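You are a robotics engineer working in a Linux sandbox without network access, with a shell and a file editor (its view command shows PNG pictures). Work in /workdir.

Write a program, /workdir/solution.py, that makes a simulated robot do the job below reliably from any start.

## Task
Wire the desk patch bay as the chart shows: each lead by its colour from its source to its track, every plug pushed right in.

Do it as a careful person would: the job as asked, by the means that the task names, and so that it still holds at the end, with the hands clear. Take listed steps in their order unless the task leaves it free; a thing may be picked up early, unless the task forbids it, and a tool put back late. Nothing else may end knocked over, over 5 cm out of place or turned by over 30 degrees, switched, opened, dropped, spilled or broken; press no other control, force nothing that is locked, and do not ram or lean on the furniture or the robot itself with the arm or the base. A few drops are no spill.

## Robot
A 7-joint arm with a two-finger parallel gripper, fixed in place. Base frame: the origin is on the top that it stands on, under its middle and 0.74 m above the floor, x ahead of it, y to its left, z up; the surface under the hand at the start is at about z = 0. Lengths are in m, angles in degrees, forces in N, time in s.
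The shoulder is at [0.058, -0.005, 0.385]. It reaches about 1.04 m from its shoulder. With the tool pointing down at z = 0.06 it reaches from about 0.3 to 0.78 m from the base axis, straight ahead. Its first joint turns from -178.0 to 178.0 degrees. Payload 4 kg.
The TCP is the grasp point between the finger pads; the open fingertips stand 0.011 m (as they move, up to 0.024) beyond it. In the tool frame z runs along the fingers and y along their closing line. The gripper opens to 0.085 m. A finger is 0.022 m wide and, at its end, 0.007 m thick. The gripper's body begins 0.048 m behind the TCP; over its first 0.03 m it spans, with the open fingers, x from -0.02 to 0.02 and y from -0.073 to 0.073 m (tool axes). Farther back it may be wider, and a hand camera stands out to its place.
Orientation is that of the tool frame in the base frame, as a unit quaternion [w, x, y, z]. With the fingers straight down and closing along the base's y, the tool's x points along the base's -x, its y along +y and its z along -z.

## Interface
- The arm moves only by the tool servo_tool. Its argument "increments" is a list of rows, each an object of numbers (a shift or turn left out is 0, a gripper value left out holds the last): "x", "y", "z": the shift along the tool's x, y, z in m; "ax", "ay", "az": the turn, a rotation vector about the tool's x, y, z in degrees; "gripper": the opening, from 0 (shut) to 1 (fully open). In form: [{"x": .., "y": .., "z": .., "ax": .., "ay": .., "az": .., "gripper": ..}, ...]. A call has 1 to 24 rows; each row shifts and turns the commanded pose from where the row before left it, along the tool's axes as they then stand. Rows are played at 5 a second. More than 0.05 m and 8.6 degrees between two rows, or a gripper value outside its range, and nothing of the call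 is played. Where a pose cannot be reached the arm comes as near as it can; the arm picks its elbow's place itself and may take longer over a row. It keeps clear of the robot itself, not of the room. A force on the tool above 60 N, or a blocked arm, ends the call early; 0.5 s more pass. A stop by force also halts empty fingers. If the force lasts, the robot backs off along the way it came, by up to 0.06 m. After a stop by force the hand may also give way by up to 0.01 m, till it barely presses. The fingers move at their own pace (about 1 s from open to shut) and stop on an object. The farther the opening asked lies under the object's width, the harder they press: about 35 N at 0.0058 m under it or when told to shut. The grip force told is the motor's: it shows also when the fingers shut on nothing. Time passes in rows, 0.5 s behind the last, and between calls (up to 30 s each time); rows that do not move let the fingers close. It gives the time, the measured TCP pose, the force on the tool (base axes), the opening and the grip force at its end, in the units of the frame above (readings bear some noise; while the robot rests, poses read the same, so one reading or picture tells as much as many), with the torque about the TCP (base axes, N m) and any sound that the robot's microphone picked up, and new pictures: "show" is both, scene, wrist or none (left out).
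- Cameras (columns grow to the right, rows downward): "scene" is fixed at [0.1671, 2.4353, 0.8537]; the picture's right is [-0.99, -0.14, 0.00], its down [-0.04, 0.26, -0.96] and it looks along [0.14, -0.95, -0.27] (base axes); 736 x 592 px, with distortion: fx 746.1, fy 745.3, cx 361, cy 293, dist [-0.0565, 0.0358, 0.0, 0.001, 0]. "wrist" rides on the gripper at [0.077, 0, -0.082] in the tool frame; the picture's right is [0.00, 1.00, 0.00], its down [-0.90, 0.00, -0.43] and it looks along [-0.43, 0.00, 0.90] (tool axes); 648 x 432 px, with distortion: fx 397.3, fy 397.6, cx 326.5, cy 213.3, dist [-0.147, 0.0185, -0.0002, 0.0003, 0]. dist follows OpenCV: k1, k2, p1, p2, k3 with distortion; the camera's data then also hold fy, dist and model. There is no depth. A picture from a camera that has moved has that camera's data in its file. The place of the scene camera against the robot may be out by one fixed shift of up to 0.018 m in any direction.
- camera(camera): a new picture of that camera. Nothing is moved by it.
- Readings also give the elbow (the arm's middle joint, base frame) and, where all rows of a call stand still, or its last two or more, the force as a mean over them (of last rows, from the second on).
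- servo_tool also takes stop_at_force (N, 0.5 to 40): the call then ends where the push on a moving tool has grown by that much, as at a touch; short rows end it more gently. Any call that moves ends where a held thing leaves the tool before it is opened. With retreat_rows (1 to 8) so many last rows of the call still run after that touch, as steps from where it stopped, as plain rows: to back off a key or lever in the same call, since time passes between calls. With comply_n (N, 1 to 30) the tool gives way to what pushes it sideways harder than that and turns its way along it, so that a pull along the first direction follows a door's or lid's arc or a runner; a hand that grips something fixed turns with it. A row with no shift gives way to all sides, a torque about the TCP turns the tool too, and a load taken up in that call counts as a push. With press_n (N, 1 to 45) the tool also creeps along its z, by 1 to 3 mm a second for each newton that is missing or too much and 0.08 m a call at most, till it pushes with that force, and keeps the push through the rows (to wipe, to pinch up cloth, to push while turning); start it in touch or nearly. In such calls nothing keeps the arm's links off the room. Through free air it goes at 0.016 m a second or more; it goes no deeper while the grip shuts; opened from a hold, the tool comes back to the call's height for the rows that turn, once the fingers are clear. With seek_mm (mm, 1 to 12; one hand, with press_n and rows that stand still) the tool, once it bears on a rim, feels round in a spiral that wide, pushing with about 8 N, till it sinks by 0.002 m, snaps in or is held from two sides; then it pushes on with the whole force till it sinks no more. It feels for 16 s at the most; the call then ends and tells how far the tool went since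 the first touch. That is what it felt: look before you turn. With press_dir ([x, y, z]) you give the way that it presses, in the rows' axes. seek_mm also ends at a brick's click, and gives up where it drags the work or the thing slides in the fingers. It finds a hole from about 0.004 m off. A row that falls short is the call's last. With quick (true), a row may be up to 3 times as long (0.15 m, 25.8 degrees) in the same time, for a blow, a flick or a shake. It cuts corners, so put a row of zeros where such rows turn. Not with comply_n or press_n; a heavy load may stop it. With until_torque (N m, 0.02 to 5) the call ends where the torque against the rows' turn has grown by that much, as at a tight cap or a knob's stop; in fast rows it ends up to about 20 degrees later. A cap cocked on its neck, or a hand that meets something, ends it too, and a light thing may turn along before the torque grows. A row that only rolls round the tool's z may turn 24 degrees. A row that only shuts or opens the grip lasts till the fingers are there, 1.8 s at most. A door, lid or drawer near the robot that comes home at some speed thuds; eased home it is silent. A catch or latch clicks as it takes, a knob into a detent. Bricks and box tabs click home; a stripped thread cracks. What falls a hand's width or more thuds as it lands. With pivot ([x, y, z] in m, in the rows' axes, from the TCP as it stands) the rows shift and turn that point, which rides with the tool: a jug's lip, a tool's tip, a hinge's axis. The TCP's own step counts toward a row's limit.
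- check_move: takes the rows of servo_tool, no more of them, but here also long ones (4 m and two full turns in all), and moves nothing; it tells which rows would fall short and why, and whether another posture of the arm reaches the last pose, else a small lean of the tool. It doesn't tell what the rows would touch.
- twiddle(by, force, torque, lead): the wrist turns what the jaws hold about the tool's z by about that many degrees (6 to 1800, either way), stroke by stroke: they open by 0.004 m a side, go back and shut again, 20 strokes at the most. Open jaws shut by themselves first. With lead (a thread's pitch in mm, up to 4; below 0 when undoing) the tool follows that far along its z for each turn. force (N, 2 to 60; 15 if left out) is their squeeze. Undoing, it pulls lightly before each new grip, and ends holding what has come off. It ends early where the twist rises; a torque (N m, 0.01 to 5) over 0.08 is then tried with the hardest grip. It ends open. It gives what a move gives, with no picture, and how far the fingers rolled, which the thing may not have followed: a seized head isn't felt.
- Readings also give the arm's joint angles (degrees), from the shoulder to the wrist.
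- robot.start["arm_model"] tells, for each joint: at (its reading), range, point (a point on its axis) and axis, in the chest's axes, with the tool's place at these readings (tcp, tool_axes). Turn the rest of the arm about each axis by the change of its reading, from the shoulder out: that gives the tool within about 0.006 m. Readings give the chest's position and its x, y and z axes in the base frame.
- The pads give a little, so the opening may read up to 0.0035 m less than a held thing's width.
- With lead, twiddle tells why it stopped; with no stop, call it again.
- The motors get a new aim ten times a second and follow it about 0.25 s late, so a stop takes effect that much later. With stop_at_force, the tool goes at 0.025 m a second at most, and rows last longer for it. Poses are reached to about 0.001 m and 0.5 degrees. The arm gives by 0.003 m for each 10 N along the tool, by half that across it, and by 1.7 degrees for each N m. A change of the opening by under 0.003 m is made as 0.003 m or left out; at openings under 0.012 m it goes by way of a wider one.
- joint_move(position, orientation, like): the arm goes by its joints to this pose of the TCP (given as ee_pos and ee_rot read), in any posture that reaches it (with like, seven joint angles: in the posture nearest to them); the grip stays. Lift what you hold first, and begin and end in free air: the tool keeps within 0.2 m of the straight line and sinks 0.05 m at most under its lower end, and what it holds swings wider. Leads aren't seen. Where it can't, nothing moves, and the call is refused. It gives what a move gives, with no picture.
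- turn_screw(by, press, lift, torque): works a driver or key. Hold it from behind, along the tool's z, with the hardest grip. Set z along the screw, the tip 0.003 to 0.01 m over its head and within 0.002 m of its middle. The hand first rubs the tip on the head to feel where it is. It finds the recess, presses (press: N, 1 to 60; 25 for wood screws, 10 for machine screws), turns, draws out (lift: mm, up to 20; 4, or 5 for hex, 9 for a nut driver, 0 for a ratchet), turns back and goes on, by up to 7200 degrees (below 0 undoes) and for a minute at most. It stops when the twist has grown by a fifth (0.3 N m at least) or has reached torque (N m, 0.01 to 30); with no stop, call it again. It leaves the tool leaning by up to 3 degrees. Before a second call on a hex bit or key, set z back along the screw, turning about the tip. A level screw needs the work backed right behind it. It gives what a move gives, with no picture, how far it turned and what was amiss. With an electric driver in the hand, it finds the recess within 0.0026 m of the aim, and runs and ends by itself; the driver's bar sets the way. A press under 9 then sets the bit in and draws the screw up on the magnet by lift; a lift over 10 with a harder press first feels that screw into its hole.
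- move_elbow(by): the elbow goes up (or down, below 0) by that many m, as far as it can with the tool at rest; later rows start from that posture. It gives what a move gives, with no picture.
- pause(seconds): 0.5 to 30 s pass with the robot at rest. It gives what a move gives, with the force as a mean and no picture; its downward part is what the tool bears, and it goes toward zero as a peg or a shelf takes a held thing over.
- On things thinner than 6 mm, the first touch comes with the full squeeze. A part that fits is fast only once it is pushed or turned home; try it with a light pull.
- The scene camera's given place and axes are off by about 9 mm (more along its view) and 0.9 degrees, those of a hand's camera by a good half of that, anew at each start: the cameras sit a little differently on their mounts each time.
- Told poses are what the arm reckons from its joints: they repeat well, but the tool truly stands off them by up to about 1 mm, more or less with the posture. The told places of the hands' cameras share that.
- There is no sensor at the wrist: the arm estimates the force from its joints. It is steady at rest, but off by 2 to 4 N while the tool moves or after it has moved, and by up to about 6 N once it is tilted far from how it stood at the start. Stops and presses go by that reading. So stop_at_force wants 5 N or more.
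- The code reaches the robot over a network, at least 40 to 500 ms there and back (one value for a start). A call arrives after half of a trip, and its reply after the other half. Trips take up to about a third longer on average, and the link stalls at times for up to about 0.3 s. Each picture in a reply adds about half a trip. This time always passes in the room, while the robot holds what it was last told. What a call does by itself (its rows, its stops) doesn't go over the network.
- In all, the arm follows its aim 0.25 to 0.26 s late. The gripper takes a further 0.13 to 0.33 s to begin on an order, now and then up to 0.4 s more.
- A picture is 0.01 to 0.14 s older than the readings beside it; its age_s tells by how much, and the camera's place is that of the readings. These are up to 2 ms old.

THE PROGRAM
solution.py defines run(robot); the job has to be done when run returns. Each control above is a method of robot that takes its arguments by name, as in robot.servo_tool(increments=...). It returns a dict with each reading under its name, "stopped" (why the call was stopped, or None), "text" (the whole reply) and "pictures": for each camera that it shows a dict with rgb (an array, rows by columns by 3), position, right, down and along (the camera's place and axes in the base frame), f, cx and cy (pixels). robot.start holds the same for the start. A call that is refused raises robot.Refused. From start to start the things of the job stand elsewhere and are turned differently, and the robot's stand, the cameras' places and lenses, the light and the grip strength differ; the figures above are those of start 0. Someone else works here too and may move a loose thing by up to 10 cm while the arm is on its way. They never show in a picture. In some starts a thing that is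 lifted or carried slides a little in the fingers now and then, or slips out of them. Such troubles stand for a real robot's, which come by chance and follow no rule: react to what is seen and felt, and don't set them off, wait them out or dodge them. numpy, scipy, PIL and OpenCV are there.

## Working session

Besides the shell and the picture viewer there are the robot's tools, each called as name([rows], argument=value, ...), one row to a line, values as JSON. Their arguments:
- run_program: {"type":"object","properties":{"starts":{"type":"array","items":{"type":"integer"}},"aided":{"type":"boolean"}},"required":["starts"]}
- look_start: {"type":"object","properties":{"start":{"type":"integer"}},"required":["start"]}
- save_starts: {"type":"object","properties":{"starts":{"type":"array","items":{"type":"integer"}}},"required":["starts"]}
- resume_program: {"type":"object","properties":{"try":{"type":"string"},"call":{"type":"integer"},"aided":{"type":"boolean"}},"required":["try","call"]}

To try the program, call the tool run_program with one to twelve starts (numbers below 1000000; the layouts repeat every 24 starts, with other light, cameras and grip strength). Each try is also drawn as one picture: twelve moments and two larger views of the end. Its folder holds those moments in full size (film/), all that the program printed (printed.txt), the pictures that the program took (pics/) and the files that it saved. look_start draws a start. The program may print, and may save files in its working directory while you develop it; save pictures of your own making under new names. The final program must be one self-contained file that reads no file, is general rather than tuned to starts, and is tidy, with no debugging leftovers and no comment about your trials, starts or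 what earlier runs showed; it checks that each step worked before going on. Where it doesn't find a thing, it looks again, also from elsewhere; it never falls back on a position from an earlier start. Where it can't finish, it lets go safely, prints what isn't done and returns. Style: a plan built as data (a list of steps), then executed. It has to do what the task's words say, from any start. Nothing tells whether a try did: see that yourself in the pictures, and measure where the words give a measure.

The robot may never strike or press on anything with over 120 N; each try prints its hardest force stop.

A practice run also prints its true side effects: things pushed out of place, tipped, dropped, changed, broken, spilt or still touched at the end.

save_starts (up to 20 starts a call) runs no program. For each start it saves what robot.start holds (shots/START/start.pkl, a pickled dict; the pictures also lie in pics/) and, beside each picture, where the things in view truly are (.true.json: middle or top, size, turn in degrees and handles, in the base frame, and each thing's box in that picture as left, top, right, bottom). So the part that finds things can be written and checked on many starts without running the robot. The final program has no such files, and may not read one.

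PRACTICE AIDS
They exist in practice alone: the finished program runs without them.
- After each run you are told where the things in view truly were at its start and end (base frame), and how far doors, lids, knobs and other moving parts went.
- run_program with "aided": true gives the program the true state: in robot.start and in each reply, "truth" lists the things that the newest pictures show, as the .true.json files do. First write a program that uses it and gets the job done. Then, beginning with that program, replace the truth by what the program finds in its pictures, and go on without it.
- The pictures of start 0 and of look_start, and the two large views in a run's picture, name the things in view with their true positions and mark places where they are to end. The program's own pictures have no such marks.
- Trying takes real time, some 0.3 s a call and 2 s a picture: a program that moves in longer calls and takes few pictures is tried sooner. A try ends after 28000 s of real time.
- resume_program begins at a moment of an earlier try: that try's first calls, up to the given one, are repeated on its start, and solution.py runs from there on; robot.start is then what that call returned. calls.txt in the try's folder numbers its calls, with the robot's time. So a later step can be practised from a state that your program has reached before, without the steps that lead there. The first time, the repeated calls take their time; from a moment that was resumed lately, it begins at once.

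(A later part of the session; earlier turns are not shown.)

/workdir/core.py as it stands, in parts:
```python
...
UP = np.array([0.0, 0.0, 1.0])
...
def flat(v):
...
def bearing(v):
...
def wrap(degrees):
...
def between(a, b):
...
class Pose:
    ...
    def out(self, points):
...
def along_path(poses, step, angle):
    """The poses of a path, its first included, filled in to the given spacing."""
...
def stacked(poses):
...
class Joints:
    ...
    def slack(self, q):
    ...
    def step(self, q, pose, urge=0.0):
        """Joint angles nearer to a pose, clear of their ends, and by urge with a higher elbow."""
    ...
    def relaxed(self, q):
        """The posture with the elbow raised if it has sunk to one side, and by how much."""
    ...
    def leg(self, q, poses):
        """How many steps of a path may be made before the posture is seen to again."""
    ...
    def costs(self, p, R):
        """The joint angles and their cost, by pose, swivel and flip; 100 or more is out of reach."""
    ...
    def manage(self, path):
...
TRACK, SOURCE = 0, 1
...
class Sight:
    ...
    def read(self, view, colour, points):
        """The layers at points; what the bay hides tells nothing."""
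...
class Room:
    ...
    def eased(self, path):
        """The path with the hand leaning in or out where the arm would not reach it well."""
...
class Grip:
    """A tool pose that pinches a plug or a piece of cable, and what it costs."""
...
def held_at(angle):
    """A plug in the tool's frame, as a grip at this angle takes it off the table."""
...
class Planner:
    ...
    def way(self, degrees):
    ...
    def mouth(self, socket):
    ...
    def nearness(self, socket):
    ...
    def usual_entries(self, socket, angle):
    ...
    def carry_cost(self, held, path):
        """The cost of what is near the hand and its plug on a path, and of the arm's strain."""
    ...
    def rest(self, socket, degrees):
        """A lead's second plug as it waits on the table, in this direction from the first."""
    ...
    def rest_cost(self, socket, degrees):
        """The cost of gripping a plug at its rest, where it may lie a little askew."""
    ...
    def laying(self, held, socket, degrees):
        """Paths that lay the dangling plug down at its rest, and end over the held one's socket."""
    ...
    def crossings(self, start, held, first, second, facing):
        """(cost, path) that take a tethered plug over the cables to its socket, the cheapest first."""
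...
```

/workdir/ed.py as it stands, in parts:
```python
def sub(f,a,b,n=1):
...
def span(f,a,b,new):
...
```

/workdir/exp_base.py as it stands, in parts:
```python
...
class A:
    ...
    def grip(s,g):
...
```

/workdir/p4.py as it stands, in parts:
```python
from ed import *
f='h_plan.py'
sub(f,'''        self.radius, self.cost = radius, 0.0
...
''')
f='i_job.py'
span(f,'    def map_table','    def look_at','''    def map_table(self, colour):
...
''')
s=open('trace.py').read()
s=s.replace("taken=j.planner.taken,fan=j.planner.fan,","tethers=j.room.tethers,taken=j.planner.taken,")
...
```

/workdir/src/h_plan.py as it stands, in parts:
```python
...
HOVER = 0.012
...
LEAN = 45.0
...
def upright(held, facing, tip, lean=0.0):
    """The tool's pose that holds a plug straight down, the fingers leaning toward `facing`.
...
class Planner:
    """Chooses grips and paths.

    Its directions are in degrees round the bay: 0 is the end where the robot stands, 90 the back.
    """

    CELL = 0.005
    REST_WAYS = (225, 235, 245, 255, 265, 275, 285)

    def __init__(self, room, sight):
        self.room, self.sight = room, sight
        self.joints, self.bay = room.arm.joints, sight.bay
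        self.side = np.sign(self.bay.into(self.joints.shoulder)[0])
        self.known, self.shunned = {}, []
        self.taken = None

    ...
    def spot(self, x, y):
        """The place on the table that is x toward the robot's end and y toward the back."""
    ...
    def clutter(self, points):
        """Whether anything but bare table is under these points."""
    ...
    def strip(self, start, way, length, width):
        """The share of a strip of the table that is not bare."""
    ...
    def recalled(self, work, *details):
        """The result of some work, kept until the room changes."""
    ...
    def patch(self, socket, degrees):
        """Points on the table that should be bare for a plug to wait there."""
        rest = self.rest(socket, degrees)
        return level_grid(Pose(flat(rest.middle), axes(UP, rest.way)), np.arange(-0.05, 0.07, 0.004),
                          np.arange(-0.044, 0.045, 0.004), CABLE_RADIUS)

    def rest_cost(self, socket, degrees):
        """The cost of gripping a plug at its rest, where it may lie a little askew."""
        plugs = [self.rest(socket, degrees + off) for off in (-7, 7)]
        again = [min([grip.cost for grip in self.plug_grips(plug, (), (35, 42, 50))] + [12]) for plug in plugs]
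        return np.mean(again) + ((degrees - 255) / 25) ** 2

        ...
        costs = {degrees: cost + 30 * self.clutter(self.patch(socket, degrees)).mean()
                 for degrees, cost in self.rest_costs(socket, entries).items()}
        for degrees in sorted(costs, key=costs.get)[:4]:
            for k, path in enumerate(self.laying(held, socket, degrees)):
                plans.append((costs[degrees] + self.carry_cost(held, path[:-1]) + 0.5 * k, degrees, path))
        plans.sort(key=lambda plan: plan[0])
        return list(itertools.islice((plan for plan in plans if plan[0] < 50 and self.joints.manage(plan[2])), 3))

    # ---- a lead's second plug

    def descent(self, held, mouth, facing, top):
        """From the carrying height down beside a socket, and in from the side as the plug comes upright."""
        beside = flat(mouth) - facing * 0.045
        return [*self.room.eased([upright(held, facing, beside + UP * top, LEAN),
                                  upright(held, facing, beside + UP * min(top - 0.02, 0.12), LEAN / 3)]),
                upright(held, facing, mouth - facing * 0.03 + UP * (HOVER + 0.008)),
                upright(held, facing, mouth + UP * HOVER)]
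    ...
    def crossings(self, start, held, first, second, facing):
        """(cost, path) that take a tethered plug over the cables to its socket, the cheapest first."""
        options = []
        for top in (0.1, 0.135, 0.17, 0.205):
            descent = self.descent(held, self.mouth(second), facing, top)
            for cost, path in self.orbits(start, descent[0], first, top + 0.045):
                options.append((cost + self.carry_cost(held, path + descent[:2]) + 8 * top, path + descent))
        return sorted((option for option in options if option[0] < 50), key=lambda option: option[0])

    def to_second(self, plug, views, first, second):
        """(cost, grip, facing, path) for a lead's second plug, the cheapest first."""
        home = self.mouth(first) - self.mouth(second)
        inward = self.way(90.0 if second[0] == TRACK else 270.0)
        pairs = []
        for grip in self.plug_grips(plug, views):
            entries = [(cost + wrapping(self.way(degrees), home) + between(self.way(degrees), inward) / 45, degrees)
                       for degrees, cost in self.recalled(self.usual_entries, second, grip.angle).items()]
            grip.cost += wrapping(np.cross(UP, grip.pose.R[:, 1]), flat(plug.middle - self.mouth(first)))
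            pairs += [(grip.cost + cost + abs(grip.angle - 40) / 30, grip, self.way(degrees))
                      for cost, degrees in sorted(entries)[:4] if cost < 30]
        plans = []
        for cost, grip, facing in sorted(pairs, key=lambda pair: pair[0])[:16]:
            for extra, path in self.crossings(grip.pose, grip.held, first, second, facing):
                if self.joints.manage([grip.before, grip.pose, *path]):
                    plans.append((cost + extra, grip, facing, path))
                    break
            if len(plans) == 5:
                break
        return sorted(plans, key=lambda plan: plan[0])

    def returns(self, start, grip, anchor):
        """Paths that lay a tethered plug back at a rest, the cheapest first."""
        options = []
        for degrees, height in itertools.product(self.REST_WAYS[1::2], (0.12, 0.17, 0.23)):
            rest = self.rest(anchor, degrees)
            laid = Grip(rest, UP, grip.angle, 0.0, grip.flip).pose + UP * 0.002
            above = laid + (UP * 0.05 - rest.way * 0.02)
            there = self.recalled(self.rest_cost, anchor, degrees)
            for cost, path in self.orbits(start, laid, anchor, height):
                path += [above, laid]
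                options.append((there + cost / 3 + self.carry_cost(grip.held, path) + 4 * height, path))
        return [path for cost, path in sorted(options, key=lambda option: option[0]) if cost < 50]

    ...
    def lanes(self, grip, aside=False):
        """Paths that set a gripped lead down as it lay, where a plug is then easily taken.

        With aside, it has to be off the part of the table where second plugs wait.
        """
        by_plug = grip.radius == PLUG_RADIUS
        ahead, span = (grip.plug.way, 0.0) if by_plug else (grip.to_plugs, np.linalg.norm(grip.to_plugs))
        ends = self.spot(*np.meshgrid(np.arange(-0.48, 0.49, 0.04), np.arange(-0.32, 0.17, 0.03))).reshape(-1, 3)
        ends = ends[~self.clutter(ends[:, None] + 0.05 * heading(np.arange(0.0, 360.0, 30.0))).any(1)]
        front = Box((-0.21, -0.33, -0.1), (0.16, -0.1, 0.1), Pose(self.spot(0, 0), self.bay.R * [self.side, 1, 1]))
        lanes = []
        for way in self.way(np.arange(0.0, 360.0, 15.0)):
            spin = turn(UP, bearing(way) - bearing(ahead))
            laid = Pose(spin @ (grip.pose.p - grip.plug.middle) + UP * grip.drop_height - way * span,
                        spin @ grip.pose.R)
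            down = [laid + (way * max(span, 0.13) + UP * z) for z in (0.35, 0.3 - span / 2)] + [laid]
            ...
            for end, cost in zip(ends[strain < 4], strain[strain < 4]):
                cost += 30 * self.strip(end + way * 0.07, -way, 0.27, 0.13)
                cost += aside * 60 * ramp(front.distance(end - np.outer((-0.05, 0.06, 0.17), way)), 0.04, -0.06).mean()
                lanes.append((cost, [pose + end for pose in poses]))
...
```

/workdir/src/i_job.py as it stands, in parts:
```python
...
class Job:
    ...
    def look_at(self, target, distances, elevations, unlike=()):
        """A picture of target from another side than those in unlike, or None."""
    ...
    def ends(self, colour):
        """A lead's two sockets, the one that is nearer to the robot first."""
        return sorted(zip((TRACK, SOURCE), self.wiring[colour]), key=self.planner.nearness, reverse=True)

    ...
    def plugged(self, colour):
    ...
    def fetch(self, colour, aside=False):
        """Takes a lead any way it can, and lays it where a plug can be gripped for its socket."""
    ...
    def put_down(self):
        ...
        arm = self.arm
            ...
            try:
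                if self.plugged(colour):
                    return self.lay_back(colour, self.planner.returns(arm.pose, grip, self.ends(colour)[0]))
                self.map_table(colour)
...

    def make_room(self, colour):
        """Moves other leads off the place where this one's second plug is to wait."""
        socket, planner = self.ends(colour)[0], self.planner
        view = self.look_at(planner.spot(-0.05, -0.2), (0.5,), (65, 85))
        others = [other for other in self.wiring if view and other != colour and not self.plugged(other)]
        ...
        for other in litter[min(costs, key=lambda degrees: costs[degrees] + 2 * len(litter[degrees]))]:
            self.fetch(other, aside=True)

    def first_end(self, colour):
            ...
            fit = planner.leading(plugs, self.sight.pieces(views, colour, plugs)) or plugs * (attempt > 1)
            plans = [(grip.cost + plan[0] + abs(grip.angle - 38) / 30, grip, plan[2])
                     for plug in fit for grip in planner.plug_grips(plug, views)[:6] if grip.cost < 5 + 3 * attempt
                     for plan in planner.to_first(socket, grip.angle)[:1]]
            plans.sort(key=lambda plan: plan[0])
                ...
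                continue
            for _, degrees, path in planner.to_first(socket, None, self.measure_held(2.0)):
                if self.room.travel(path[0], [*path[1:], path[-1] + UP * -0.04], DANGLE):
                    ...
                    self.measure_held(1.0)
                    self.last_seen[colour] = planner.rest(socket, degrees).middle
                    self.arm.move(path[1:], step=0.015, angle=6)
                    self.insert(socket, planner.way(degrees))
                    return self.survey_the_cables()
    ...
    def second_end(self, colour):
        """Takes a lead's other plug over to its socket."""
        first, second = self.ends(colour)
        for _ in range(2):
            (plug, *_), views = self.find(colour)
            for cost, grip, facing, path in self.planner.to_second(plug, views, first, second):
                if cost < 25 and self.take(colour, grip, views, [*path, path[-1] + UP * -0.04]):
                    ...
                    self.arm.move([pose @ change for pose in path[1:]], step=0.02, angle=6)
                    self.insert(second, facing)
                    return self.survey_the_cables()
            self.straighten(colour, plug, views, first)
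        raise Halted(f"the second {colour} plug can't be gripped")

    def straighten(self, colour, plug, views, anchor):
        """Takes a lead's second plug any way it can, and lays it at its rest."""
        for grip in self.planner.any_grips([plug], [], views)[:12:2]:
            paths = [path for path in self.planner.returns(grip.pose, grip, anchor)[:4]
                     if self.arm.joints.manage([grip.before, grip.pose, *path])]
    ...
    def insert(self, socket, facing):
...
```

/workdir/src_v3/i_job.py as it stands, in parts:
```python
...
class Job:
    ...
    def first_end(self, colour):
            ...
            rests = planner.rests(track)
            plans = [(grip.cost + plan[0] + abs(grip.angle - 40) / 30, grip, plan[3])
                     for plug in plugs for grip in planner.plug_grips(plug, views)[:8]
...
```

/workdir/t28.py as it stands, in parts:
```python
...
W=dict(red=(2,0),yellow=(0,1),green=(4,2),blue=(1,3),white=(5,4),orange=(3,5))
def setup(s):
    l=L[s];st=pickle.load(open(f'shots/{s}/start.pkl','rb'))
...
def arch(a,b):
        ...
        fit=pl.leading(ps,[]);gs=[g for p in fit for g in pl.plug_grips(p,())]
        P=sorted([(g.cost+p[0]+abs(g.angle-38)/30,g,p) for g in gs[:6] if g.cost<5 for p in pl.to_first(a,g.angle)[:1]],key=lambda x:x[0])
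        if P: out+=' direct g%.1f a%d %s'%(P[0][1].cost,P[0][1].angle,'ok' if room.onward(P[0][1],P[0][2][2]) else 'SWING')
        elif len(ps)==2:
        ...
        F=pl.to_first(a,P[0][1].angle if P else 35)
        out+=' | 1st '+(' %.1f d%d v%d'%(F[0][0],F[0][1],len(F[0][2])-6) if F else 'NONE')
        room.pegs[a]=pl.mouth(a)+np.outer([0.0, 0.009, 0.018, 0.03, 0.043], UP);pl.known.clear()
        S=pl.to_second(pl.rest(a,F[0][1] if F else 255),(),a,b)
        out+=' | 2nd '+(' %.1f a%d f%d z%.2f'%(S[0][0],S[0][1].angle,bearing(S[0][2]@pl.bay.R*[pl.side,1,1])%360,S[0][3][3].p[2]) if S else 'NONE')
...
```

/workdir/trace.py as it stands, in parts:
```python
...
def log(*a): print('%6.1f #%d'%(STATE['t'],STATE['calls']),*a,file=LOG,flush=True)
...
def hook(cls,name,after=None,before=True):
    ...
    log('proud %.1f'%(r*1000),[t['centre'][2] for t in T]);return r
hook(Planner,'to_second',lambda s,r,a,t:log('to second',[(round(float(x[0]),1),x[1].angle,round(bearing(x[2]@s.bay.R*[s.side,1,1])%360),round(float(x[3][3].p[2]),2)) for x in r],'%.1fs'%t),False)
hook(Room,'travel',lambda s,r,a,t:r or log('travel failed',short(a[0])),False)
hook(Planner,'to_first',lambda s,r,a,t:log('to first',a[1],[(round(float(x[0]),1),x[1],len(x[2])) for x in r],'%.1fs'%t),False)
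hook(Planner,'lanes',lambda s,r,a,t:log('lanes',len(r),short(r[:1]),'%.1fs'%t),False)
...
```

```bash
cd /workdir && cat > t29.py <<'EOF'
from t28 import *
for s in map(int,sys.argv[1:]):
    l,arm,room,pl=setup(s);print('==',s)
    ends=lambda c:sorted(zip((0,1),W[c]),key=pl.nearness,reverse=True)
    for c in sorted(W,key=lambda c:pl.nearness(ends(c)[0])):
        a,b=ends(c);h=held_at(40)
        E=pl.usual_entries(a,40)
        print(c,'E',np.array([E[d] for d in pl.REST_WAYS]).round(1),'R',np.array([pl.rest_cost(a,d) for d in pl.REST_WAYS]).round(1))
        print('      C',[[round(float(pl.carry_cost(h,p[:-1])),1) for p in pl.laying(h,a,d)] for d in (235,255,275)],[[int(arm.joints.manage(p)) for p in pl.laying(h,a,d)] for d in (235,255,275)])
        room.pegs[a]=pl.mouth(a)+np.outer([0.0, 0.009, 0.018, 0.03, 0.043], UP);pl.known.clear()
        if c in('red','orange'):
            for ang in (30,35,40): print('   ',ang,{d:round(float(v),1) for d,v in pl.usual_entries(b,ang).items() if v<8 and 180<d})
        room.pegs[b]=pl.mouth(b)+np.outer([0.0, 0.009, 0.018, 0.03, 0.043], UP);room.cords[c]=arch(pl.mouth(a),pl.mouth(b));pl.known.clear()
EOF
export OMP_NUM_THREADS=1; python3 t29.py 8
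```

```text
== 8
yellow E [0.  0.  0.  0.  0.  0.  0.2] R [2.2 1.3 0.6 0.2 0.3 0.9 1.9]
      C [[0.0, 0.0], [0.0, 0.0], [0.0, 0.0]] [[1, 1], [1, 1], [1, 1]]
red E [  0.    0.1   0.9   3.2 104.5   4.3   4.5] R [1.6 0.8 0.3 0.1 0.3 0.8 1.7]
      C [[0.0, 0.0], [0.6, 0.6], [2.4, 2.4]] [[1, 1], [1, 1], [1, 1]]
    30 {185: 5.4, 195: 5.5, 255: 1.6, 265: 0.4, 275: 0.0, 285: 0.0, 295: 0.2, 305: 0.6, 315: 0.9, 325: 1.0, 335: 0.9, 345: 0.7, 355: 0.3}
    35 {185: 5.3, 255: 1.3, 265: 0.2, 275: 0.0, 285: 0.4, 295: 1.2}
    40 {255: 1.1, 265: 0.1, 275: 0.3, 285: 1.5}
blue E [0. 0. 0. 0. 0. 0. 0.] R [13.4  7.2  1.1  0.2  0.3  0.9  2. ]
      C [[0.6, 1.7], [0.2, 0.2], [0.2, 0.2]] [[1, 1], [1, 1], [1, 1]]
green E [  0.    0.1   0.7   2.7 104.    3.6   3.5] R [1.6 0.8 0.3 0.1 0.3 0.8 1.7]
      C [[0.0, 0.0], [0.3, 0.3], [1.6, 1.5]] [[1, 1], [1, 1], [1, 1]]
orange E [0. 0. 0. 0. 0. 0. 0.] R [13.4  7.2  1.1  0.2  0.3  0.9  1.8]
      C [[0.6, 1.7], [0.5, 0.5], [201.7, 201.7]] [[1, 1], [1, 1], [0, 0]]
    30 {185: 4.9, 195: 5.7}
    35 {185: 4.9}
    40 {255: 7.5}
white E [103.5 104.1 104.4   4.8   5.1   5.6   6.7] R [1.7 0.9 0.4 0.3 0.4 0.9 1.9]
      C [[1.9, 2.0], [2.2, 2.5], [103.4, 103.4]] [[1, 1], [1, 1], [0, 0]]
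```

```bash
cd /workdir && cat > t30.py <<'EOF'
from t28 import *
def track(J,q,path):
    poses=along_path(path,.03,7);k=0;out=[]
    while len(poses)>1:
        q=J.relaxed(q)[0];n=J.leg(q,poses)
        for pose in poses[1:n+1]:
            q,miss=J.step(J.step(q,pose)[0],pose);k+=1
            if k%8==0: out.append(q.round().astype(int).tolist())
            if miss>.05 or J.slack(q).min()<3: return out+[('FAIL',k,q.round().astype(int).tolist(),round(miss,3))]
        poses=poses[n:]
    return out+['ok']
if __name__=='__main__':
  for s in (8,):
    l,arm,room,pl=setup(s);print('==',s)
    ends=lambda c:sorted(zip((0,1),W[c]),key=pl.nearness,reverse=True)
    for c in sorted(W,key=lambda c:pl.nearness(ends(c)[0])):
        a,b=ends(c);h=held_at(40)
        if c=='white':
            for ang in (30,40,50): print('   ',ang,{d:round(float(v),1) for d,v in pl.usual_entries(a,ang).items() if v<8})
        room.pegs[a]=pl.mouth(a)+np.outer([0.0, 0.009, 0.018, 0.03, 0.043], UP);pl.known.clear()
        if c=='red':
            g=Grip(pl.rest(a,235),UP,40,.0057)
            for cost,path in pl.crossings(g.pose,g.held,a,b,pl.way(265.)):
                print(cost);q,cc=arm.joints.costs(*stacked([g.before]));q=q[0,6,0]
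                print(q.round(),*track(arm.joints,q,[g.before,g.pose,*path]),sep='\n')
                break
        room.pegs[b]=pl.mouth(b)+np.outer([0.0, 0.009, 0.018, 0.03, 0.043], UP);room.cords[c]=arch(pl.mouth(a),pl.mouth(b));pl.known.clear()
EOF
export OMP_NUM_THREADS=1; python3 t30.py
```

```text
== 8
1.515525971776711
[  8.  60.   0. 115. -91.  50. 173.]
('FAIL', 1, [8, 63, 0, 114, -93, 49, 175], np.float64(0.002))
    30 {75: 1.9, 195: 0.8, 205: 1.7, 235: 4.1, 245: 4.1, 255: 4.5, 265: 5.0, 275: 5.8, 285: 7.4}
    40 {75: 1.4, 195: 0.2, 205: 1.0, 255: 4.8, 265: 5.1, 275: 5.6, 285: 6.7}
    50 {75: 1.2, 185: 0.6, 195: 0.1, 205: 0.7}
```

```bash
cd /workdir && cat > p5.py <<'EOF'
from ed import *
f='h_plan.py'
sub(f,"REST_WAYS = (225, 235, 245, 255, 265, 275, 285)","REST_WAYS = (235, 245, 255, 265, 275)")
span(f,'    def rest_cost(self','    # ---- a lead\'s second plug','''    def second_cost(self, ends, degrees):
        plans = self.to_second(self.rest(ends[0], degrees), (), ends, 1)
        return min([plan[0] for plan in plans] + [15.0])

    def rest_cost(self, ends, degrees):
        """The cost of going on from a rest, where the plug may lie a little askew."""
        costs = [self.recalled(self.second_cost, ends, degrees + off) for off in (-10, 0, 10)]
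        return np.dot(costs, (0.25, 0.5, 0.25)) + ((degrees - 255) / 25) ** 2

    def first_choices(self, ends, entries):
        """(cost, direction of the rest, direction that the fingers face) for a lead's first plug."""
        return [min((self.rest_cost(ends, degrees) + cost + (wrap(facing - degrees) / 30) ** 2, degrees, facing)
                    for facing, cost in entries.items()) for degrees in self.REST_WAYS]

    def laying(self, held, socket, degrees, facing):
        """Paths that lay the dangling plug down at its rest, and end over the held one's socket."""
        mouth, hang = self.mouth(socket), self.way(degrees + 150.0)
        over = flat(mouth) + self.way(degrees + 25.0) * 0.24 - hang * 0.11
        down = self.room.eased([upright(held, hang, over + UP * z, LEAN) for z in (0.32, 0.25, 0.12)])
        end = [upright(held, facing, mouth + UP * rise) for rise in (0.045, HOVER)]
        for stops in ([(0.5, 75, 34)], [(0.2, 85, 40), (0.5, 10, 34)]):
            inward = [upright(held, self.way(degrees + yaw), over + (flat(mouth) - over) * part + UP * 0.105, lean)
                      for part, yaw, lean in stops]
            yield down + self.room.eased(inward) + end

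    def to_first(self, ends, angle, held=None):
        """(cost, rest, facing, path) for a lead's first plug, the cheapest first."""
        socket, plans = ends[0], []
        entries = self.entries(socket, held) if held else self.recalled(self.usual_entries, socket, angle)
        held = held or held_at(angle)
        for cost, degrees, facing in self.first_choices(ends, entries):
            cost += 30 * self.clutter(self.patch(socket, degrees)).mean()
            for k, path in enumerate(self.laying(held, socket, degrees, self.way(facing))):
                plans.append((cost + self.carry_cost(held, path[:-1]) + 0.5 * k, self.rest(socket, degrees),
                              self.way(facing), path))
        plans.sort(key=lambda plan: plan[0])
        return list(itertools.islice((plan for plan in plans if plan[0] < 50 and self.joints.manage(plan[3])), 3))

''')
sub(f,'''    def to_second(self, plug, views, first, second):
        """(cost, grip, facing, path) for a lead's second plug, the cheapest first."""
''','''    def to_second(self, plug, views, ends, count=5):
        """(cost, grip, facing, path) for a lead's second plug, the cheapest first."""
        first, second = ends
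''')
sub(f,'if len(plans) == 5:','if len(plans) == count:')
sub(f,'''    def returns(self, start, grip, anchor):''','''    def returns(self, start, grip, ends):''')
sub(f,'''        options = []
        for degrees, height in itertools.product(self.REST_WAYS[1::2], (0.12, 0.17, 0.23)):''','''        anchor, options = ends[0], []
        for degrees, height in itertools.product(self.REST_WAYS[::2], (0.12, 0.17, 0.23)):''')
sub(f,'there = self.recalled(self.rest_cost, anchor, degrees)','there = self.rest_cost(ends, degrees)')
f='i_job.py'
sub(f,'''        return sorted(zip((TRACK, SOURCE), self.wiring[colour]), key=self.planner.nearness, reverse=True)''','''        return tuple(sorted(zip((TRACK, SOURCE), self.wiring[colour]), key=self.planner.nearness, reverse=True))''')
sub(f,'self.planner.returns(arm.pose, grip, self.ends(colour)[0])','self.planner.returns(arm.pose, grip, self.ends(colour))')
span(f,'''        socket, planner = self.ends(colour)[0], self.planner
        view =''','''            self.fetch(other, aside=True)''','''        ends, planner = self.ends(colour), self.planner
        view = self.look_at(planner.spot(-0.05, -0.2), (0.5,), (65, 85))
        others = [other for other in self.wiring if view and other != colour and not self.plugged(other)]
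        choices = []
        for cost, degrees, _ in planner.first_choices(ends, planner.usual_entries(ends[0], 40)):
            patch = planner.patch(ends[0], degrees)
            litter = [other for other in others if self.sight.read(view, other, patch)[..., 0].mean() > 0.006]
            choices.append((cost + 2 * len(litter), litter))
        for other in min(choices)[1]:
''')
sub(f,'''        socket, planner = self.ends(colour)[0], self.planner
        for attempt''','''        ends, planner = self.ends(colour), self.planner
        for attempt''')
sub(f,'grip, plan[2])','grip, plan[3])')
sub(f,'planner.to_first(socket, grip.angle)','planner.to_first(ends, grip.angle)')
sub(f,'for _, degrees, path in planner.to_first(socket, None,','for _, rest, facing, path in planner.to_first(ends, None,')
sub(f,'planner.rest(socket, degrees).middle','rest.middle')
sub(f,'self.insert(socket, planner.way(degrees))','self.insert(ends[0], facing)')
sub(f,'first, second = self.ends(colour)','ends = self.ends(colour)')
sub(f,'to_second(plug, views, first, second)','to_second(plug, views, ends)')
sub(f,'self.insert(second, facing)','self.insert(ends[1], facing)')
sub(f,'self.straighten(colour, plug, views, first)','self.straighten(colour, plug, views)')
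sub(f,'def straighten(self, colour, plug, views, anchor)','def straighten(self, colour, plug, views)')
sub(f,'returns(grip.pose, grip, anchor)','returns(grip.pose, grip, self.ends(colour))')
s=open('trace.py').read()
s=s.replace("[(round(float(x[0]),1),x[1],len(x[2])) for x in r]","[(round(float(x[0]),1),deg(s,x[1].way)+8,deg(s,x[2]),len(x[3])-6) for x in r]")
s=s.replace("hook(Planner,'to_second',lambda s,r,a,t:log(","deg=lambda s,v:round(bearing(v@s.bay.R*[s.side,1,1])%360)\nhook(Planner,'to_second',lambda s,r,a,t:len(a)>3 or log(")
s=s.replace("hook(Planner,'to_first',lambda s,r,a,t:log(","hook(Planner,'to_first',lambda s,r,a,t:len(a)<3 or log(")
open('trace.py','w').write(s)
s=open('t28.py').read()
s=s.replace("pl.to_first(a,","pl.to_first((a,b),").replace("P[0][2][2]","P[0][2][3]").replace("(F[0][0],F[0][1],len(F[0][2])-6)","(F[0][0],deg(pl,F[0][1].way)+8,deg(pl,F[0][2]),len(F[0][3])-6)").replace("d%d v%d","d%d f%d v%d")
s=s.replace("pl.to_second(pl.rest(a,F[0][1] if F else 255),(),a,b)","pl.to_second(F[0][1] if F else pl.rest(a,255),(),(a,b))").replace("def setup","deg=lambda s,v:round(bearing(v@s.bay.R*[s.side,1,1])%360)\ndef setup")
open('t28.py','w').write(s)
EOF
python3 p5.py && ./build.sh trace.py && export OMP_NUM_THREADS=1 OPENBLAS_NUM_THREADS=1; (timeout 570 python3 t28.py 0 1 2 3 4 5 6 > v/o1.txt 2>&1 & timeout 570 python3 t28.py 8 7 9 10 12 17 11 > v/o2.txt 2>&1; wait); cat v/o1.txt v/o2.txt
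```

```text
== 0
yellow direct g0.9 a55 ok | 1st  2.7 d245 f235 v0 | 2nd  1.8 a55 f85 z0.15 3s
   red fetch g0.0 a120->(0.31 0.13) ok | 1st  2.8 d245 f235 v0 | 2nd  2.3 a40 f265 z0.22 9s
  blue direct g1.7 a35 ok | 1st  2.3 d255 f255 v0 | 2nd  2.3 a50 f85 z0.18 12s
 green fetchC g3.2 a45->(-0.16 -0.14) ok | 1st  3.8 d245 f235 v0 | 2nd  3.1 a45 f265 z0.25 23s
orange direct g1.5 a55 ok | 1st  3.4 d255 f245 v0 | 2nd  2.1 a50 f85 z0.15 26s
 white fetchC g1.6 a90->(-0.01 -0.21) ok | 1st  8.9 d255 f205 v0 | 2nd  3.5 a45 f265 z0.25 46s
== 1
 white fetchC g3.1 a135->(-0.05 -0.17) ok | 1st  1.9 d255 f245 v0 | 2nd  1.7 a50 f85 z0.15 4s
orange direct g0.9 a40 ok | 1st  6.3 d245 f235 v0 | 2nd  6.0 a30 f255 z0.25 10s
 green direct g1.2 a35 ok | 1st  2.4 d255 f255 v0 | 2nd  2.3 a50 f85 z0.18 16s
  blue fetchC g3.2 a135->(0.38 0.12) ok | 1st  4.1 d245 f235 v0 | 2nd  3.7 a40 f265 z0.25 24s
   red direct g1.0 a35 ok | 1st  2.2 d255 f255 v0 | 2nd  2.1 a50 f85 z0.15 29s
yellow fetch g0.0 a120->(0.31 0.10) ok | 1st  7.2 d235 f195 v0 | 2nd  3.9 a35 f265 z0.25 43s
== 2
 white fetch g0.2 a120->(0.23 0.13) ok | 1st  1.8 d255 f255 v0 | 2nd  1.7 a50 f85 z0.15 4s
orange fetch g0.1 a60->(-0.20 -0.15) ok | 1st  3.0 d245 f235 v0 | 2nd  2.5 a40 f265 z0.22 12s
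 green direct g0.9 a35 ok | 1st  2.4 d255 f255 v0 | 2nd  2.3 a50 f85 z0.18 16s
  blue fetchC g2.2 a120->(-0.16 -0.12) ok | 1st  3.6 d245 f235 v0 | 2nd  3.2 a45 f265 z0.25 30s
   red direct g1.1 a35 ok | 1st  2.3 d255 f255 v0 | 2nd  2.1 a50 f85 z0.15 36s
yellow fetch g0.0 a120->(0.23 0.13) ok | 1st  7.0 d245 f205 v0 | 2nd  3.5 a45 f265 z0.25 50s
== 3
 white fetch g0.0 a120->(0.23 0.13) ok | 1st  1.8 d255 f255 v0 | 2nd  1.7 a50 f85 z0.15 4s
orange fetch g0.7 a90->(0.23 0.13) ok | 1st  3.0 d245 f235 v0 | 2nd  2.5 a40 f265 z0.22 10s
 green direct g1.0 a45 ok | 1st  2.8 d265 f265 v0 | 2nd  2.5 a50 f85 z0.18 14s
  blue fetchC g2.2 a120->(-0.08 -0.23) ok | 1st  3.6 d245 f235 v0 | 2nd  3.2 a45 f265 z0.25 28s
   red direct g1.1 a35 SWING | 1st  2.3 d255 f255 v0 | 2nd  2.1 a50 f85 z0.15 34s
yellow fetch g0.0 a120->(0.23 0.13) ok | 1st  7.0 d245 f205 v0 | 2nd  3.5 a45 f265 z0.25 49s
== 4
yellow direct g1.1 a50 ok | 1st  2.1 d255 f245 v0 | 2nd  1.7 a50 f85 z0.15 3s
   red fetch g0.5 a90->(0.23 0.10) ok | 1st  3.2 d245 f235 v0 | 2nd  2.7 a40 f265 z0.22 9s
  blue direct g0.8 a35 ok | 1st  2.4 d255 f255 v0 | 2nd  2.3 a50 f85 z0.18 14s
 green fetchC g2.9 a45->(-0.16 -0.13) ok | 1st  3.6 d245 f235 v0 | 2nd  3.2 a45 f265 z0.25 27s
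orange fetch g0.0 a105->(0.24 0.10) ok | 1st  2.3 d255 f255 v0 | 2nd  2.1 a50 f85 z0.15 33s
 white direct g0.7 a45 ok | 1st  6.4 d245 f205 v0 | 2nd  3.5 a45 f265 z0.25 49s
== 5
yellow direct g0.7 a35 ok | 1st  1.8 d255 f255 v0 | 2nd  1.7 a50 f85 z0.15 4s
   red fetchC g2.0 a60->(-0.01 -0.18) ok | 1st  4.5 d245 f235 v0 | 2nd  4.1 a30 f265 z0.22 10s
  blue direct g1.1 a35 ok | 1st  2.4 d255 f255 v0 | 2nd  2.4 a50 f85 z0.18 15s
 green fetchC g2.0 a60->(0.02 -0.16) ok | 1st  4.4 d255 f235 v0 | 2nd  3.4 a45 f265 z0.25 28s
orange fetch g0.0 a120->(0.37 0.10) ok | 1st  2.2 d255 f255 v0 | 2nd  2.1 a50 f85 z0.15 34s
 white direct g1.0 a45 ok | 1st  6.4 d245 f205 v0 | 2nd  3.5 a45 f265 z0.25 49s
== 6
yellow direct g1.2 a50 ok | 1st  2.0 d255 f245 v0 | 2nd  1.6 a50 f85 z0.15 3s
   red fetchC g2.8 a45->(0.09 -0.15) ok | 1st  3.0 d245 f235 v0 | 2nd  2.5 a40 f265 z0.22 9s
  blue fetchC g2.0 a120->(0.04 -0.28) ok | 1st  2.3 d255 f255 v0 | 2nd  2.3 a50 f85 z0.18 14s
 green fetchC g2.0 a60->(0.02 -0.19) ok | 1st  4.2 d235 f225 v0 | 2nd  3.1 a45 f265 z0.25 31s
orange fetch g0.0 a120->(0.24 -0.27) ok | 1st  2.2 d255 f255 v0 | 2nd  2.1 a50 f85 z0.15 36s
 white direct g0.5 a45 ok | 1st  9.0 d255 f205 v0 | 2nd  3.5 a45 f265 z0.25 50s
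== 8
yellow direct g1.3 a50 ok | 1st  2.0 d255 f245 v0 | 2nd  1.7 a50 f85 z0.15 3s
   red fetch g0.0 a75->(-0.20 -0.14) ok | 1st  4.0 d265 f235 v0 | 2nd  2.5 a40 f265 z0.22 17s
  blue direct g0.9 a40 SWING | 1st  2.6 d255 f255 v0 | 2nd  2.3 a50 f85 z0.18 23s
 green fetchC g2.8 a135->(-0.20 -0.16) ok | 1st  3.8 d245 f235 v0 | 2nd  3.1 a45 f265 z0.25 37s
orange direct g0.8 a45 ok | 1st  2.9 d255 f255 v0 | 2nd  2.4 a50 f85 z0.15 42s
 white direct g0.8 a40 ok | 1st  6.7 d235 f195 v0 | 2nd  3.6 a40 f265 z0.25 51s
== 7
yellow direct g0.8 a45 ok | 1st  1.7 d255 f255 v0 | 2nd  1.6 a50 f85 z0.15 3s
   red fetch g0.0 a75->(-0.12 -0.17) ok | 1st  2.7 d245 f235 v0 | 2nd  2.2 a40 f265 z0.22 10s
  blue direct g0.9 a35 ok | 1st  2.3 d255 f255 v0 | 2nd  2.3 a50 f85 z0.18 15s
 green fetchC g2.1 a60->(-0.16 -0.13) ok | 1st  4.6 d265 f235 v0 | 2nd  3.2 a45 f265 z0.25 29s
orange fetch g0.3 a135->(0.45 0.13) ok | 1st  2.2 d255 f255 v0 | 2nd  2.1 a50 f85 z0.15 36s
 white direct g0.3 a55 ok | 1st  11.0 d265 f205 v1 | 2nd  3.7 a45 f265 z0.25 56s
== 9
 white fetch g0.6 a105->(0.24 0.10) ok | 1st  1.8 d255 f255 v0 | 2nd  1.7 a50 f85 z0.15 4s
orange fetch g0.9 a75->(-0.20 -0.14) ok | 1st  3.0 d245 f235 v0 | 2nd  2.5 a40 f265 z0.22 11s
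 green direct g1.0 a35 ok | 1st  2.4 d255 f255 v0 | 2nd  2.3 a50 f85 z0.18 17s
  blue direct g0.4 a40 ok | 1st  3.5 d245 f235 v0 | 2nd  3.2 a45 f265 z0.25 29s
   red direct g1.0 a35 ok | 1st  2.3 d255 f255 v0 | 2nd  2.1 a50 f85 z0.15 35s
yellow direct g1.0 a55 ok | 1st  7.5 d255 f205 v1 | 2nd  3.5 a45 f265 z0.25 46s
== 10
 white fetch g0.4 a120->(0.27 0.13) ok | 1st  1.7 d255 f255 v0 | 2nd  1.7 a50 f85 z0.15 5s
orange direct g1.0 a50 ok | 1st  4.8 d245 f235 v1 | 2nd  3.1 a35 f265 z0.22 10s
 green direct g0.8 a40 ok | 1st  2.6 d255 f255 v0 | 2nd  2.3 a50 f85 z0.18 14s
  blue fetchC g2.0 a120->(-0.01 -0.17) ok | 1st  3.6 d245 f235 v0 | 2nd  3.2 a45 f265 z0.25 25s
   red direct g0.8 a40 SWING | 1st  2.5 d255 f255 v0 | 2nd  2.1 a50 f85 z0.15 31s
yellow fetch g0.0 a75->(0.24 0.13) ok | 1st  6.9 d245 f205 v0 | 2nd  3.5 a40 f265 z0.25 47s
== 12
yellow fetch g0.4 a45->(-0.31 -0.21) ok | 1st  1.7 d255 f255 v0 | 2nd  1.7 a50 f85 z0.15 5s
   red fetch g0.0 a120->(0.23 0.13) ok | 1st  2.8 d245 f235 v0 | 2nd  2.3 a40 f265 z0.22 13s
  blue direct g1.1 a35 SWING | 1st  2.4 d255 f255 v0 | 2nd  2.3 a50 f85 z0.18 19s
 green fetchC g2.3 a60->(-0.16 -0.12) ok | 1st  3.8 d245 f235 v0 | 2nd  3.1 a45 f265 z0.25 30s
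orange direct g3.3 a55 ok | 1st  4.2 d245 f245 v0 | 2nd  2.2 a55 f85 z0.15 33s
 white direct g0.7 a45 ok | 1st  7.1 d245 f205 v0 | 2nd  3.5 a40 f265 z0.25 46s
== 17
yellow fetch g0.7 a135->(-0.12 -0.30) SWING | 1st  1.8 d255 f255 v0 | 2nd  1.7 a50 f85 z0.15 4s
   red fetch g0.0 a120->(0.49 0.10) ok | 1st  3.0 d255 f235 v0 | 2nd  2.3 a40 f275 z0.18 15s
  blue fetchC g1.6 a90->(-0.13 -0.27) ok | 1st  2.4 d255 f255 v0 | 2nd  2.3 a50 f85 z0.18 20s
 green fetchC g2.0 a60->(-0.16 -0.12) ok | 1st  3.9 d245 f235 v0 | 2nd  3.1 a45 f265 z0.25 34s
orange fetch g0.6 a75->(-0.24 -0.26) ok | 1st  2.9 d255 f255 v0 | 2nd  2.3 a50 f85 z0.15 39s
 white direct g0.8 a45 SWING | 1st  6.8 d245 f205 v0 | 2nd  3.7 a40 f265 z0.25 54s
== 11
yellow direct g0.9 a45 ok | 1st  2.3 d245 f245 v0 | 2nd  1.8 a55 f85 z0.15 3s
   red direct g0.6 a40 ok | 1st  6.9 d235 f225 v0 | 2nd  3.4 a45 f275 z0.15 8s
  blue direct g0.9 a40 ok | 1st  16.7 d235 f235 v0 | 2nd NONE 11s
 green fetch g0.0 a105->(-0.28 -0.08) ok | 1st  29.9 d235 f225 v0 | 2nd NONE 15s
orange direct g1.0 a50 ok | 1st  34.3 d235 f235 v0 | 2nd NONE 16s
 white direct g0.8 a40 ok | 1st  46.4 d235 f195 v0 | 2nd NONE 21s
```

```bash
cd /workdir && cat > p6.py <<'EOF'
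from ed import *
f='h_plan.py'
sub(f,'''                cost += 30 * self.strip(end + way * 0.07, -way, 0.27, 0.13)
''','''                cost += 30 * self.strip(end + way * 0.07, -way, 0.27, 0.13) + between(way, self.way(210.0)) / 60
                cost += np.linalg.norm(end - self.spot(-0.1, -0.23)) / 0.2
''')
f='i_job.py'
sub(f,'abs(grip.angle - 38) / 30','((grip.angle - 38) / 12) ** 2')
EOF
python3 p6.py && ./build.sh trace.py
```

```text
(no output)
```

run_program(starts=[0,1,2,4,5,8], aided=true)

```text
start 0: the program ran to its end; ended at 2560 s after 1511 calls; force stops 0; side effects: none; picture: runs/029_start0/film.png
truly, at the start (base frame, m): red patch lead middle [0.79, -0.105, 0.003]; red plug middle [0.743, 0.003, 0.006], turned -146.0 degrees; red plug middle [0.706, -0.022, 0.006], turned -146.0 degrees; yellow patch lead middle [0.29, -0.167, 0.003]; yellow plug middle [0.307, -0.051, 0.006], turned -154.0 degrees; yellow plug middle [0.266, -0.07, 0.006], turned -154.0 degrees; green patch lead middle [0.95, -0.222, 0.003]; green plug middle [0.931, -0.106, 0.006], turned -160.0 degrees; green plug middle [0.889, -0.121, 0.006], turned -160.0 degrees; blue patch lead middle [0.184, -0.148, 0.003]; blue plug middle [0.18, -0.03, 0.006], turned -167.0 degrees; blue plug middle [0.136, -0.041, 0.006], turned -167.0 degrees; white patch lead middle [0.134, -0.256, 0.004]; white plug middle [0.173, -0.145, 0.007], turned 171.0 degrees; white plug middle [0.13, -0.137, 0.006], turned 171.0 degrees; orange patch lead middle [0.654, -0.148, 0.003]
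truly, at the end (base frame, m): red patch lead middle [0.53, -0.21, 0.079]; red plug middle [0.504, -0.178, 0.052], turned -36.0 degrees; red plug middle [0.613, -0.105, 0.026], turned -69.0 degrees; yellow patch lead middle [0.623, -0.224, 0.136]; yellow plug middle [0.552, -0.242, 0.052], turned -25.0 degrees; yellow plug middle [0.6, -0.178, 0.052], turned -49.0 degrees; green patch lead middle [0.436, -0.247, 0.135]; green plug middle [0.408, -0.178, 0.052], turned -35.0 degrees; green plug middle [0.504, -0.242, 0.052], turned 85.0 degrees; blue patch lead middle [0.469, -0.201, 0.143]; blue plug middle [0.552, -0.178, 0.052], turned 15.0 degrees; blue plug middle [0.456, -0.242, 0.052], turned 165.0 degrees; white patch lead middle [0.396, -0.191, 0.162]; white plug middle [0.36, -0.178, 0.052], turned -55.0 degrees; white plug middle [0.408, -0.242, 0.052], turned 42.0 degrees; orange patch lead middle [0.287, -0.181, 0.082]

start 1: the program ran to its end; ended at 2395 s after 1382 calls; force stops 0; side effects: none; picture: runs/029_start1/film.png
truly, at the start (base frame, m): red patch lead middle [0.409, 0.105, 0.003]; red plug middle [0.307, 0.046, 0.006], turned -49.0 degrees; red plug middle [0.336, 0.012, 0.006], turned -49.0 degrees; yellow patch lead middle [0.679, -0.316, 0.003]; yellow plug middle [0.565, -0.319, 0.006], turned -44.0 degrees; yellow plug middle [0.598, -0.35, 0.006], turned -44.0 degrees; green patch lead middle [0.368, 0.213, 0.003]; green plug middle [0.252, 0.19, 0.006], turned -67.0 degrees; green plug middle [0.269, 0.148, 0.006], turned -68.0 degrees; blue patch lead middle [0.818, -0.509, 0.003]; blue plug middle [0.701, -0.523, 0.006], turned -73.0 degrees; blue plug middle [0.714, -0.565, 0.006], turned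 -73.0 degrees; white patch lead middle [0.932, -0.267, 0.003]; white plug middle [0.824, -0.314, 0.006], turned -55.0 degrees; white plug middle [0.849, -0.351, 0.006], turned -55.0 degrees; orange patch lead middle [0.384, -0.049, 0.003]
truly, at the end (base frame, m): red patch lead middle [0.492, -0.099, 0.085]; red plug middle [0.547, -0.154, 0.052], turned -92.0 degrees; red plug middle [0.525, -0.041, 0.052], turned 149.0 degrees; yellow patch lead middle [0.402, -0.078, 0.057]; yellow plug middle [0.387, -0.201, 0.007], turned 39.0 degrees; yellow plug middle [0.479, -0.086, 0.052], turned 142.0 degrees; green patch lead middle [0.565, -0.169, 0.142]; green plug middle [0.615, -0.222, 0.052], turned -60.0 degrees; green plug middle [0.593, -0.109, 0.052], turned 139.0 degrees; blue patch lead middle [0.555, -0.162, 0.154]; blue plug middle [0.626, -0.143, 0.052], turned 99.0 degrees; blue plug middle [0.513, -0.12, 0.052], turned 168.0 degrees; white patch lead middle [0.597, -0.237, 0.063]; white plug middle [0.682, -0.336, 0.007], turned 48.0 degrees; white plug middle [0.66, -0.177, 0.052], turned 157.0 degrees; orange patch lead middle [0.645, -0.238, 0.092]

start 2: the program ran to its end; ended at 2274 s after 1246 calls; force stops 0; side effects: none; picture: runs/029_start2/film.png
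truly, at the start (base frame, m): red patch lead middle [0.39, 0.154, 0.005]; red plug middle [0.272, 0.158, 0.006], turned -81.0 degrees; red plug middle [0.278, 0.119, 0.007], turned -81.0 degrees; yellow patch lead middle [0.688, -0.288, 0.003]; yellow plug middle [0.57, -0.287, 0.006], turned -80.0 degrees; yellow plug middle [0.578, -0.331, 0.006], turned -80.0 degrees; green patch lead middle [0.334, 0.239, 0.003]; green plug middle [0.216, 0.246, 0.006], turned -82.0 degrees; green plug middle [0.222, 0.202, 0.006], turned -82.0 degrees; blue patch lead middle [0.803, -0.395, 0.003]; blue plug middle [0.698, -0.45, 0.006], turned -52.0 degrees; blue plug middle [0.726, -0.485, 0.006], turned -52.0 degrees; white patch lead middle [0.802, -0.229, 0.004]; white plug middle [0.71, -0.301, 0.008], turned -39.0 degrees; white plug middle [0.74, -0.331, 0.006], turned -42.0 degrees; orange patch lead middle [0.384, 0.116, 0.003]
truly, at the end (base frame, m): red patch lead middle [0.502, -0.024, 0.114]; red plug middle [0.454, 0.03, 0.052], turned -16.0 degrees; red plug middle [0.476, -0.084, 0.056], turned 175.0 degrees; yellow patch lead middle [0.451, -0.029, 0.151]; yellow plug middle [0.488, -0.005, 0.052], turned 111.0 degrees; yellow plug middle [0.409, -0.016, 0.052], turned 128.0 degrees; green patch lead middle [0.501, -0.108, 0.1]; green plug middle [0.544, -0.151, 0.052], turned -79.0 degrees; green plug middle [0.522, -0.038, 0.052], turned 139.0 degrees; blue patch lead middle [0.491, -0.101, 0.088]; blue plug middle [0.556, -0.072, 0.052], turned 101.0 degrees; blue plug middle [0.443, -0.05, 0.052], turned 172.0 degrees; white patch lead middle [0.546, -0.115, 0.1]; white plug middle [0.578, -0.185, 0.052], turned -82.0 degrees; white plug middle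 [0.59, -0.106, 0.052], turned 148.0 degrees; orange patch lead middle [0.573, -0.071, 0.101]

start 4: the program ran to its end; ended at 1985 s after 1077 calls; force stops 0; side effects: none; picture: runs/029_start4/film.png
truly, at the start (base frame, m): red patch lead middle [0.755, 0.265, 0.003]; red plug middle [0.718, 0.378, 0.006], turned -150.0 degrees; red plug middle [0.679, 0.356, 0.006], turned -151.0 degrees; yellow patch lead middle [0.349, 0.032, 0.025]; yellow plug middle [0.27, 0.112, 0.006], turned -124.0 degrees; yellow plug middle [0.246, 0.074, 0.007], turned -124.0 degrees; green patch lead middle [0.902, 0.33, 0.003]; green plug middle [0.831, 0.424, 0.006], turned -131.0 degrees; green plug middle [0.801, 0.391, 0.006], turned -131.0 degrees; blue plug middle [0.233, -0.284, 0.006], turned -120.0 degrees; white patch lead middle [0.424, -0.178, 0.003]; white plug middle [0.317, -0.129, 0.006], turned -103.0 degrees; orange patch lead middle [0.513, 0.189, 0.024]; orange plug middle [0.552, 0.293, 0.007], turned -166.0 degrees; orange plug middle [0.508, 0.28, 0.007], turned -162.0 degrees
truly, at the end (base frame, m): red patch lead middle [0.557, 0.131, 0.163]; red plug middle [0.518, 0.125, 0.052], turned 12.0 degrees; red plug middle [0.631, 0.147, 0.052], turned 77.0 degrees; yellow patch lead middle [0.585, 0.127, 0.157]; yellow plug middle [0.597, 0.113, 0.052], turned 14.0 degrees; yellow plug middle [0.585, 0.192, 0.052], turned -134.0 degrees; green patch lead middle [0.432, 0.135, 0.084]; green plug middle [0.449, 0.057, 0.052], turned 13.0 degrees; green plug middle [0.561, 0.131, 0.052], turned 80.0 degrees; blue patch lead middle [0.499, 0.102, 0.083]; blue plug middle [0.529, 0.045, 0.052], turned 32.0 degrees; blue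 plug middle [0.551, 0.159, 0.052], turned -86.0 degrees; white patch lead middle [0.451, 0.073, 0.117]; white plug middle [0.416, 0.023, 0.052], turned -19.0 degrees; white plug middle [0.495, 0.012, 0.052], turned 104.0 degrees; orange patch lead middle [0.483, 0.057, 0.093]

start 5: the program ran to its end; ended at 1991 s after 1206 calls; force stops 1, the hardest at 71 N; side effects: none; picture: runs/029_start5/film.png
truly, at the start (base frame, m): red patch lead middle [0.822, 0.286, 0.005]; red plug middle [0.775, 0.397, 0.007], turned -147.0 degrees; red plug middle [0.726, 0.356, 0.006], turned -138.0 degrees; yellow patch lead middle [0.322, -0.034, 0.003]; yellow plug middle [0.314, 0.084, 0.006], turned -165.0 degrees; yellow plug middle [0.27, 0.072, 0.006], turned -165.0 degrees; green patch lead middle [0.788, 0.384, 0.003]; green plug middle [0.711, 0.474, 0.006], turned -128.0 degrees; green plug middle [0.683, 0.439, 0.006], turned -129.0 degrees; blue patch lead middle [0.325, -0.198, 0.003]; white patch lead middle [0.464, -0.183, 0.003]; white plug middle [0.365, -0.118, 0.006], turned -112.0 degrees; white plug middle [0.348, -0.16, 0.006], turned -112.0 degrees; orange patch lead middle [0.673, 0.267, 0.005]; orange plug middle [0.62, 0.318, 0.007], turned -170.0 degrees; orange plug middle [0.575, 0.317, 0.007], turned -167.0 degrees
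truly, at the end (base frame, m): red patch lead middle [0.612, 0.153, 0.133]; red plug middle [0.553, 0.16, 0.052], turned 9.0 degrees; red plug middle [0.666, 0.182, 0.052], turned 86.0 degrees; yellow patch lead middle [0.588, 0.143, 0.117]; yellow plug middle [0.632, 0.148, 0.052], turned 35.0 degrees; yellow plug middle [0.621, 0.228, 0.052], turned -106.0 degrees; green patch lead middle [0.54, 0.143, 0.103]; green plug middle [0.485, 0.092, 0.052], turned 9.0 degrees; green plug middle [0.598, 0.114, 0.052], turned 85.0 degrees; blue patch lead middle [0.531, 0.138, 0.088]; blue plug middle [0.564, 0.08, 0.052], turned 22.0 degrees; blue plug middle [0.587, 0.194, 0.052], turned -98.0 degrees; white patch lead middle [0.492, 0.098, 0.149]; white plug middle [0.451, 0.058, 0.056], turned -19.0 degrees; white plug middle [0.53, 0.047, 0.052], turned 87.0 degrees; orange patch lead middle [0.484, 0.053, 0.078]

start 8: the program ran to its end; ended at 1829 s after 1085 calls; force stops 0; side effects: none; picture: runs/029_start8/film.png
truly, at the start (base frame, m): red patch lead middle [0.713, 0.306, 0.003]; yellow patch lead middle [0.434, -0.222, 0.003]; yellow plug middle [0.362, -0.129, 0.007], turned -131.0 degrees; yellow plug middle [0.333, -0.162, 0.006], turned -132.0 degrees; green patch lead middle [0.905, 0.274, 0.003]; white patch lead middle [0.283, -0.065, 0.003]; orange patch lead middle [0.568, 0.224, 0.003]
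truly, at the end (base frame, m): red patch lead middle [0.541, 0.084, 0.134]; yellow patch lead middle [0.545, 0.127, 0.162]; yellow plug middle [0.55, 0.157, 0.052], turned 35.0 degrees; green patch lead middle [0.46, 0.026, 0.121]; blue patch lead middle [0.316, -0.256, 0.007]; blue plug middle [0.393, -0.178, 0.01], turned 160.0 degrees; blue plug middle [0.342, -0.132, 0.007], turned 156.0 degrees; white patch lead middle [0.304, 0.44, -0.048]; white plug middle [0.446, 0.45, 0.007], turned 76.0 degrees; white plug middle [0.292, 0.435, -0.214], turned -163.0 degrees; orange patch lead middle [0.396, 0.004, 0.128]; orange plug middle [0.448, 0.055, 0.052], turned -95.0 degrees
```

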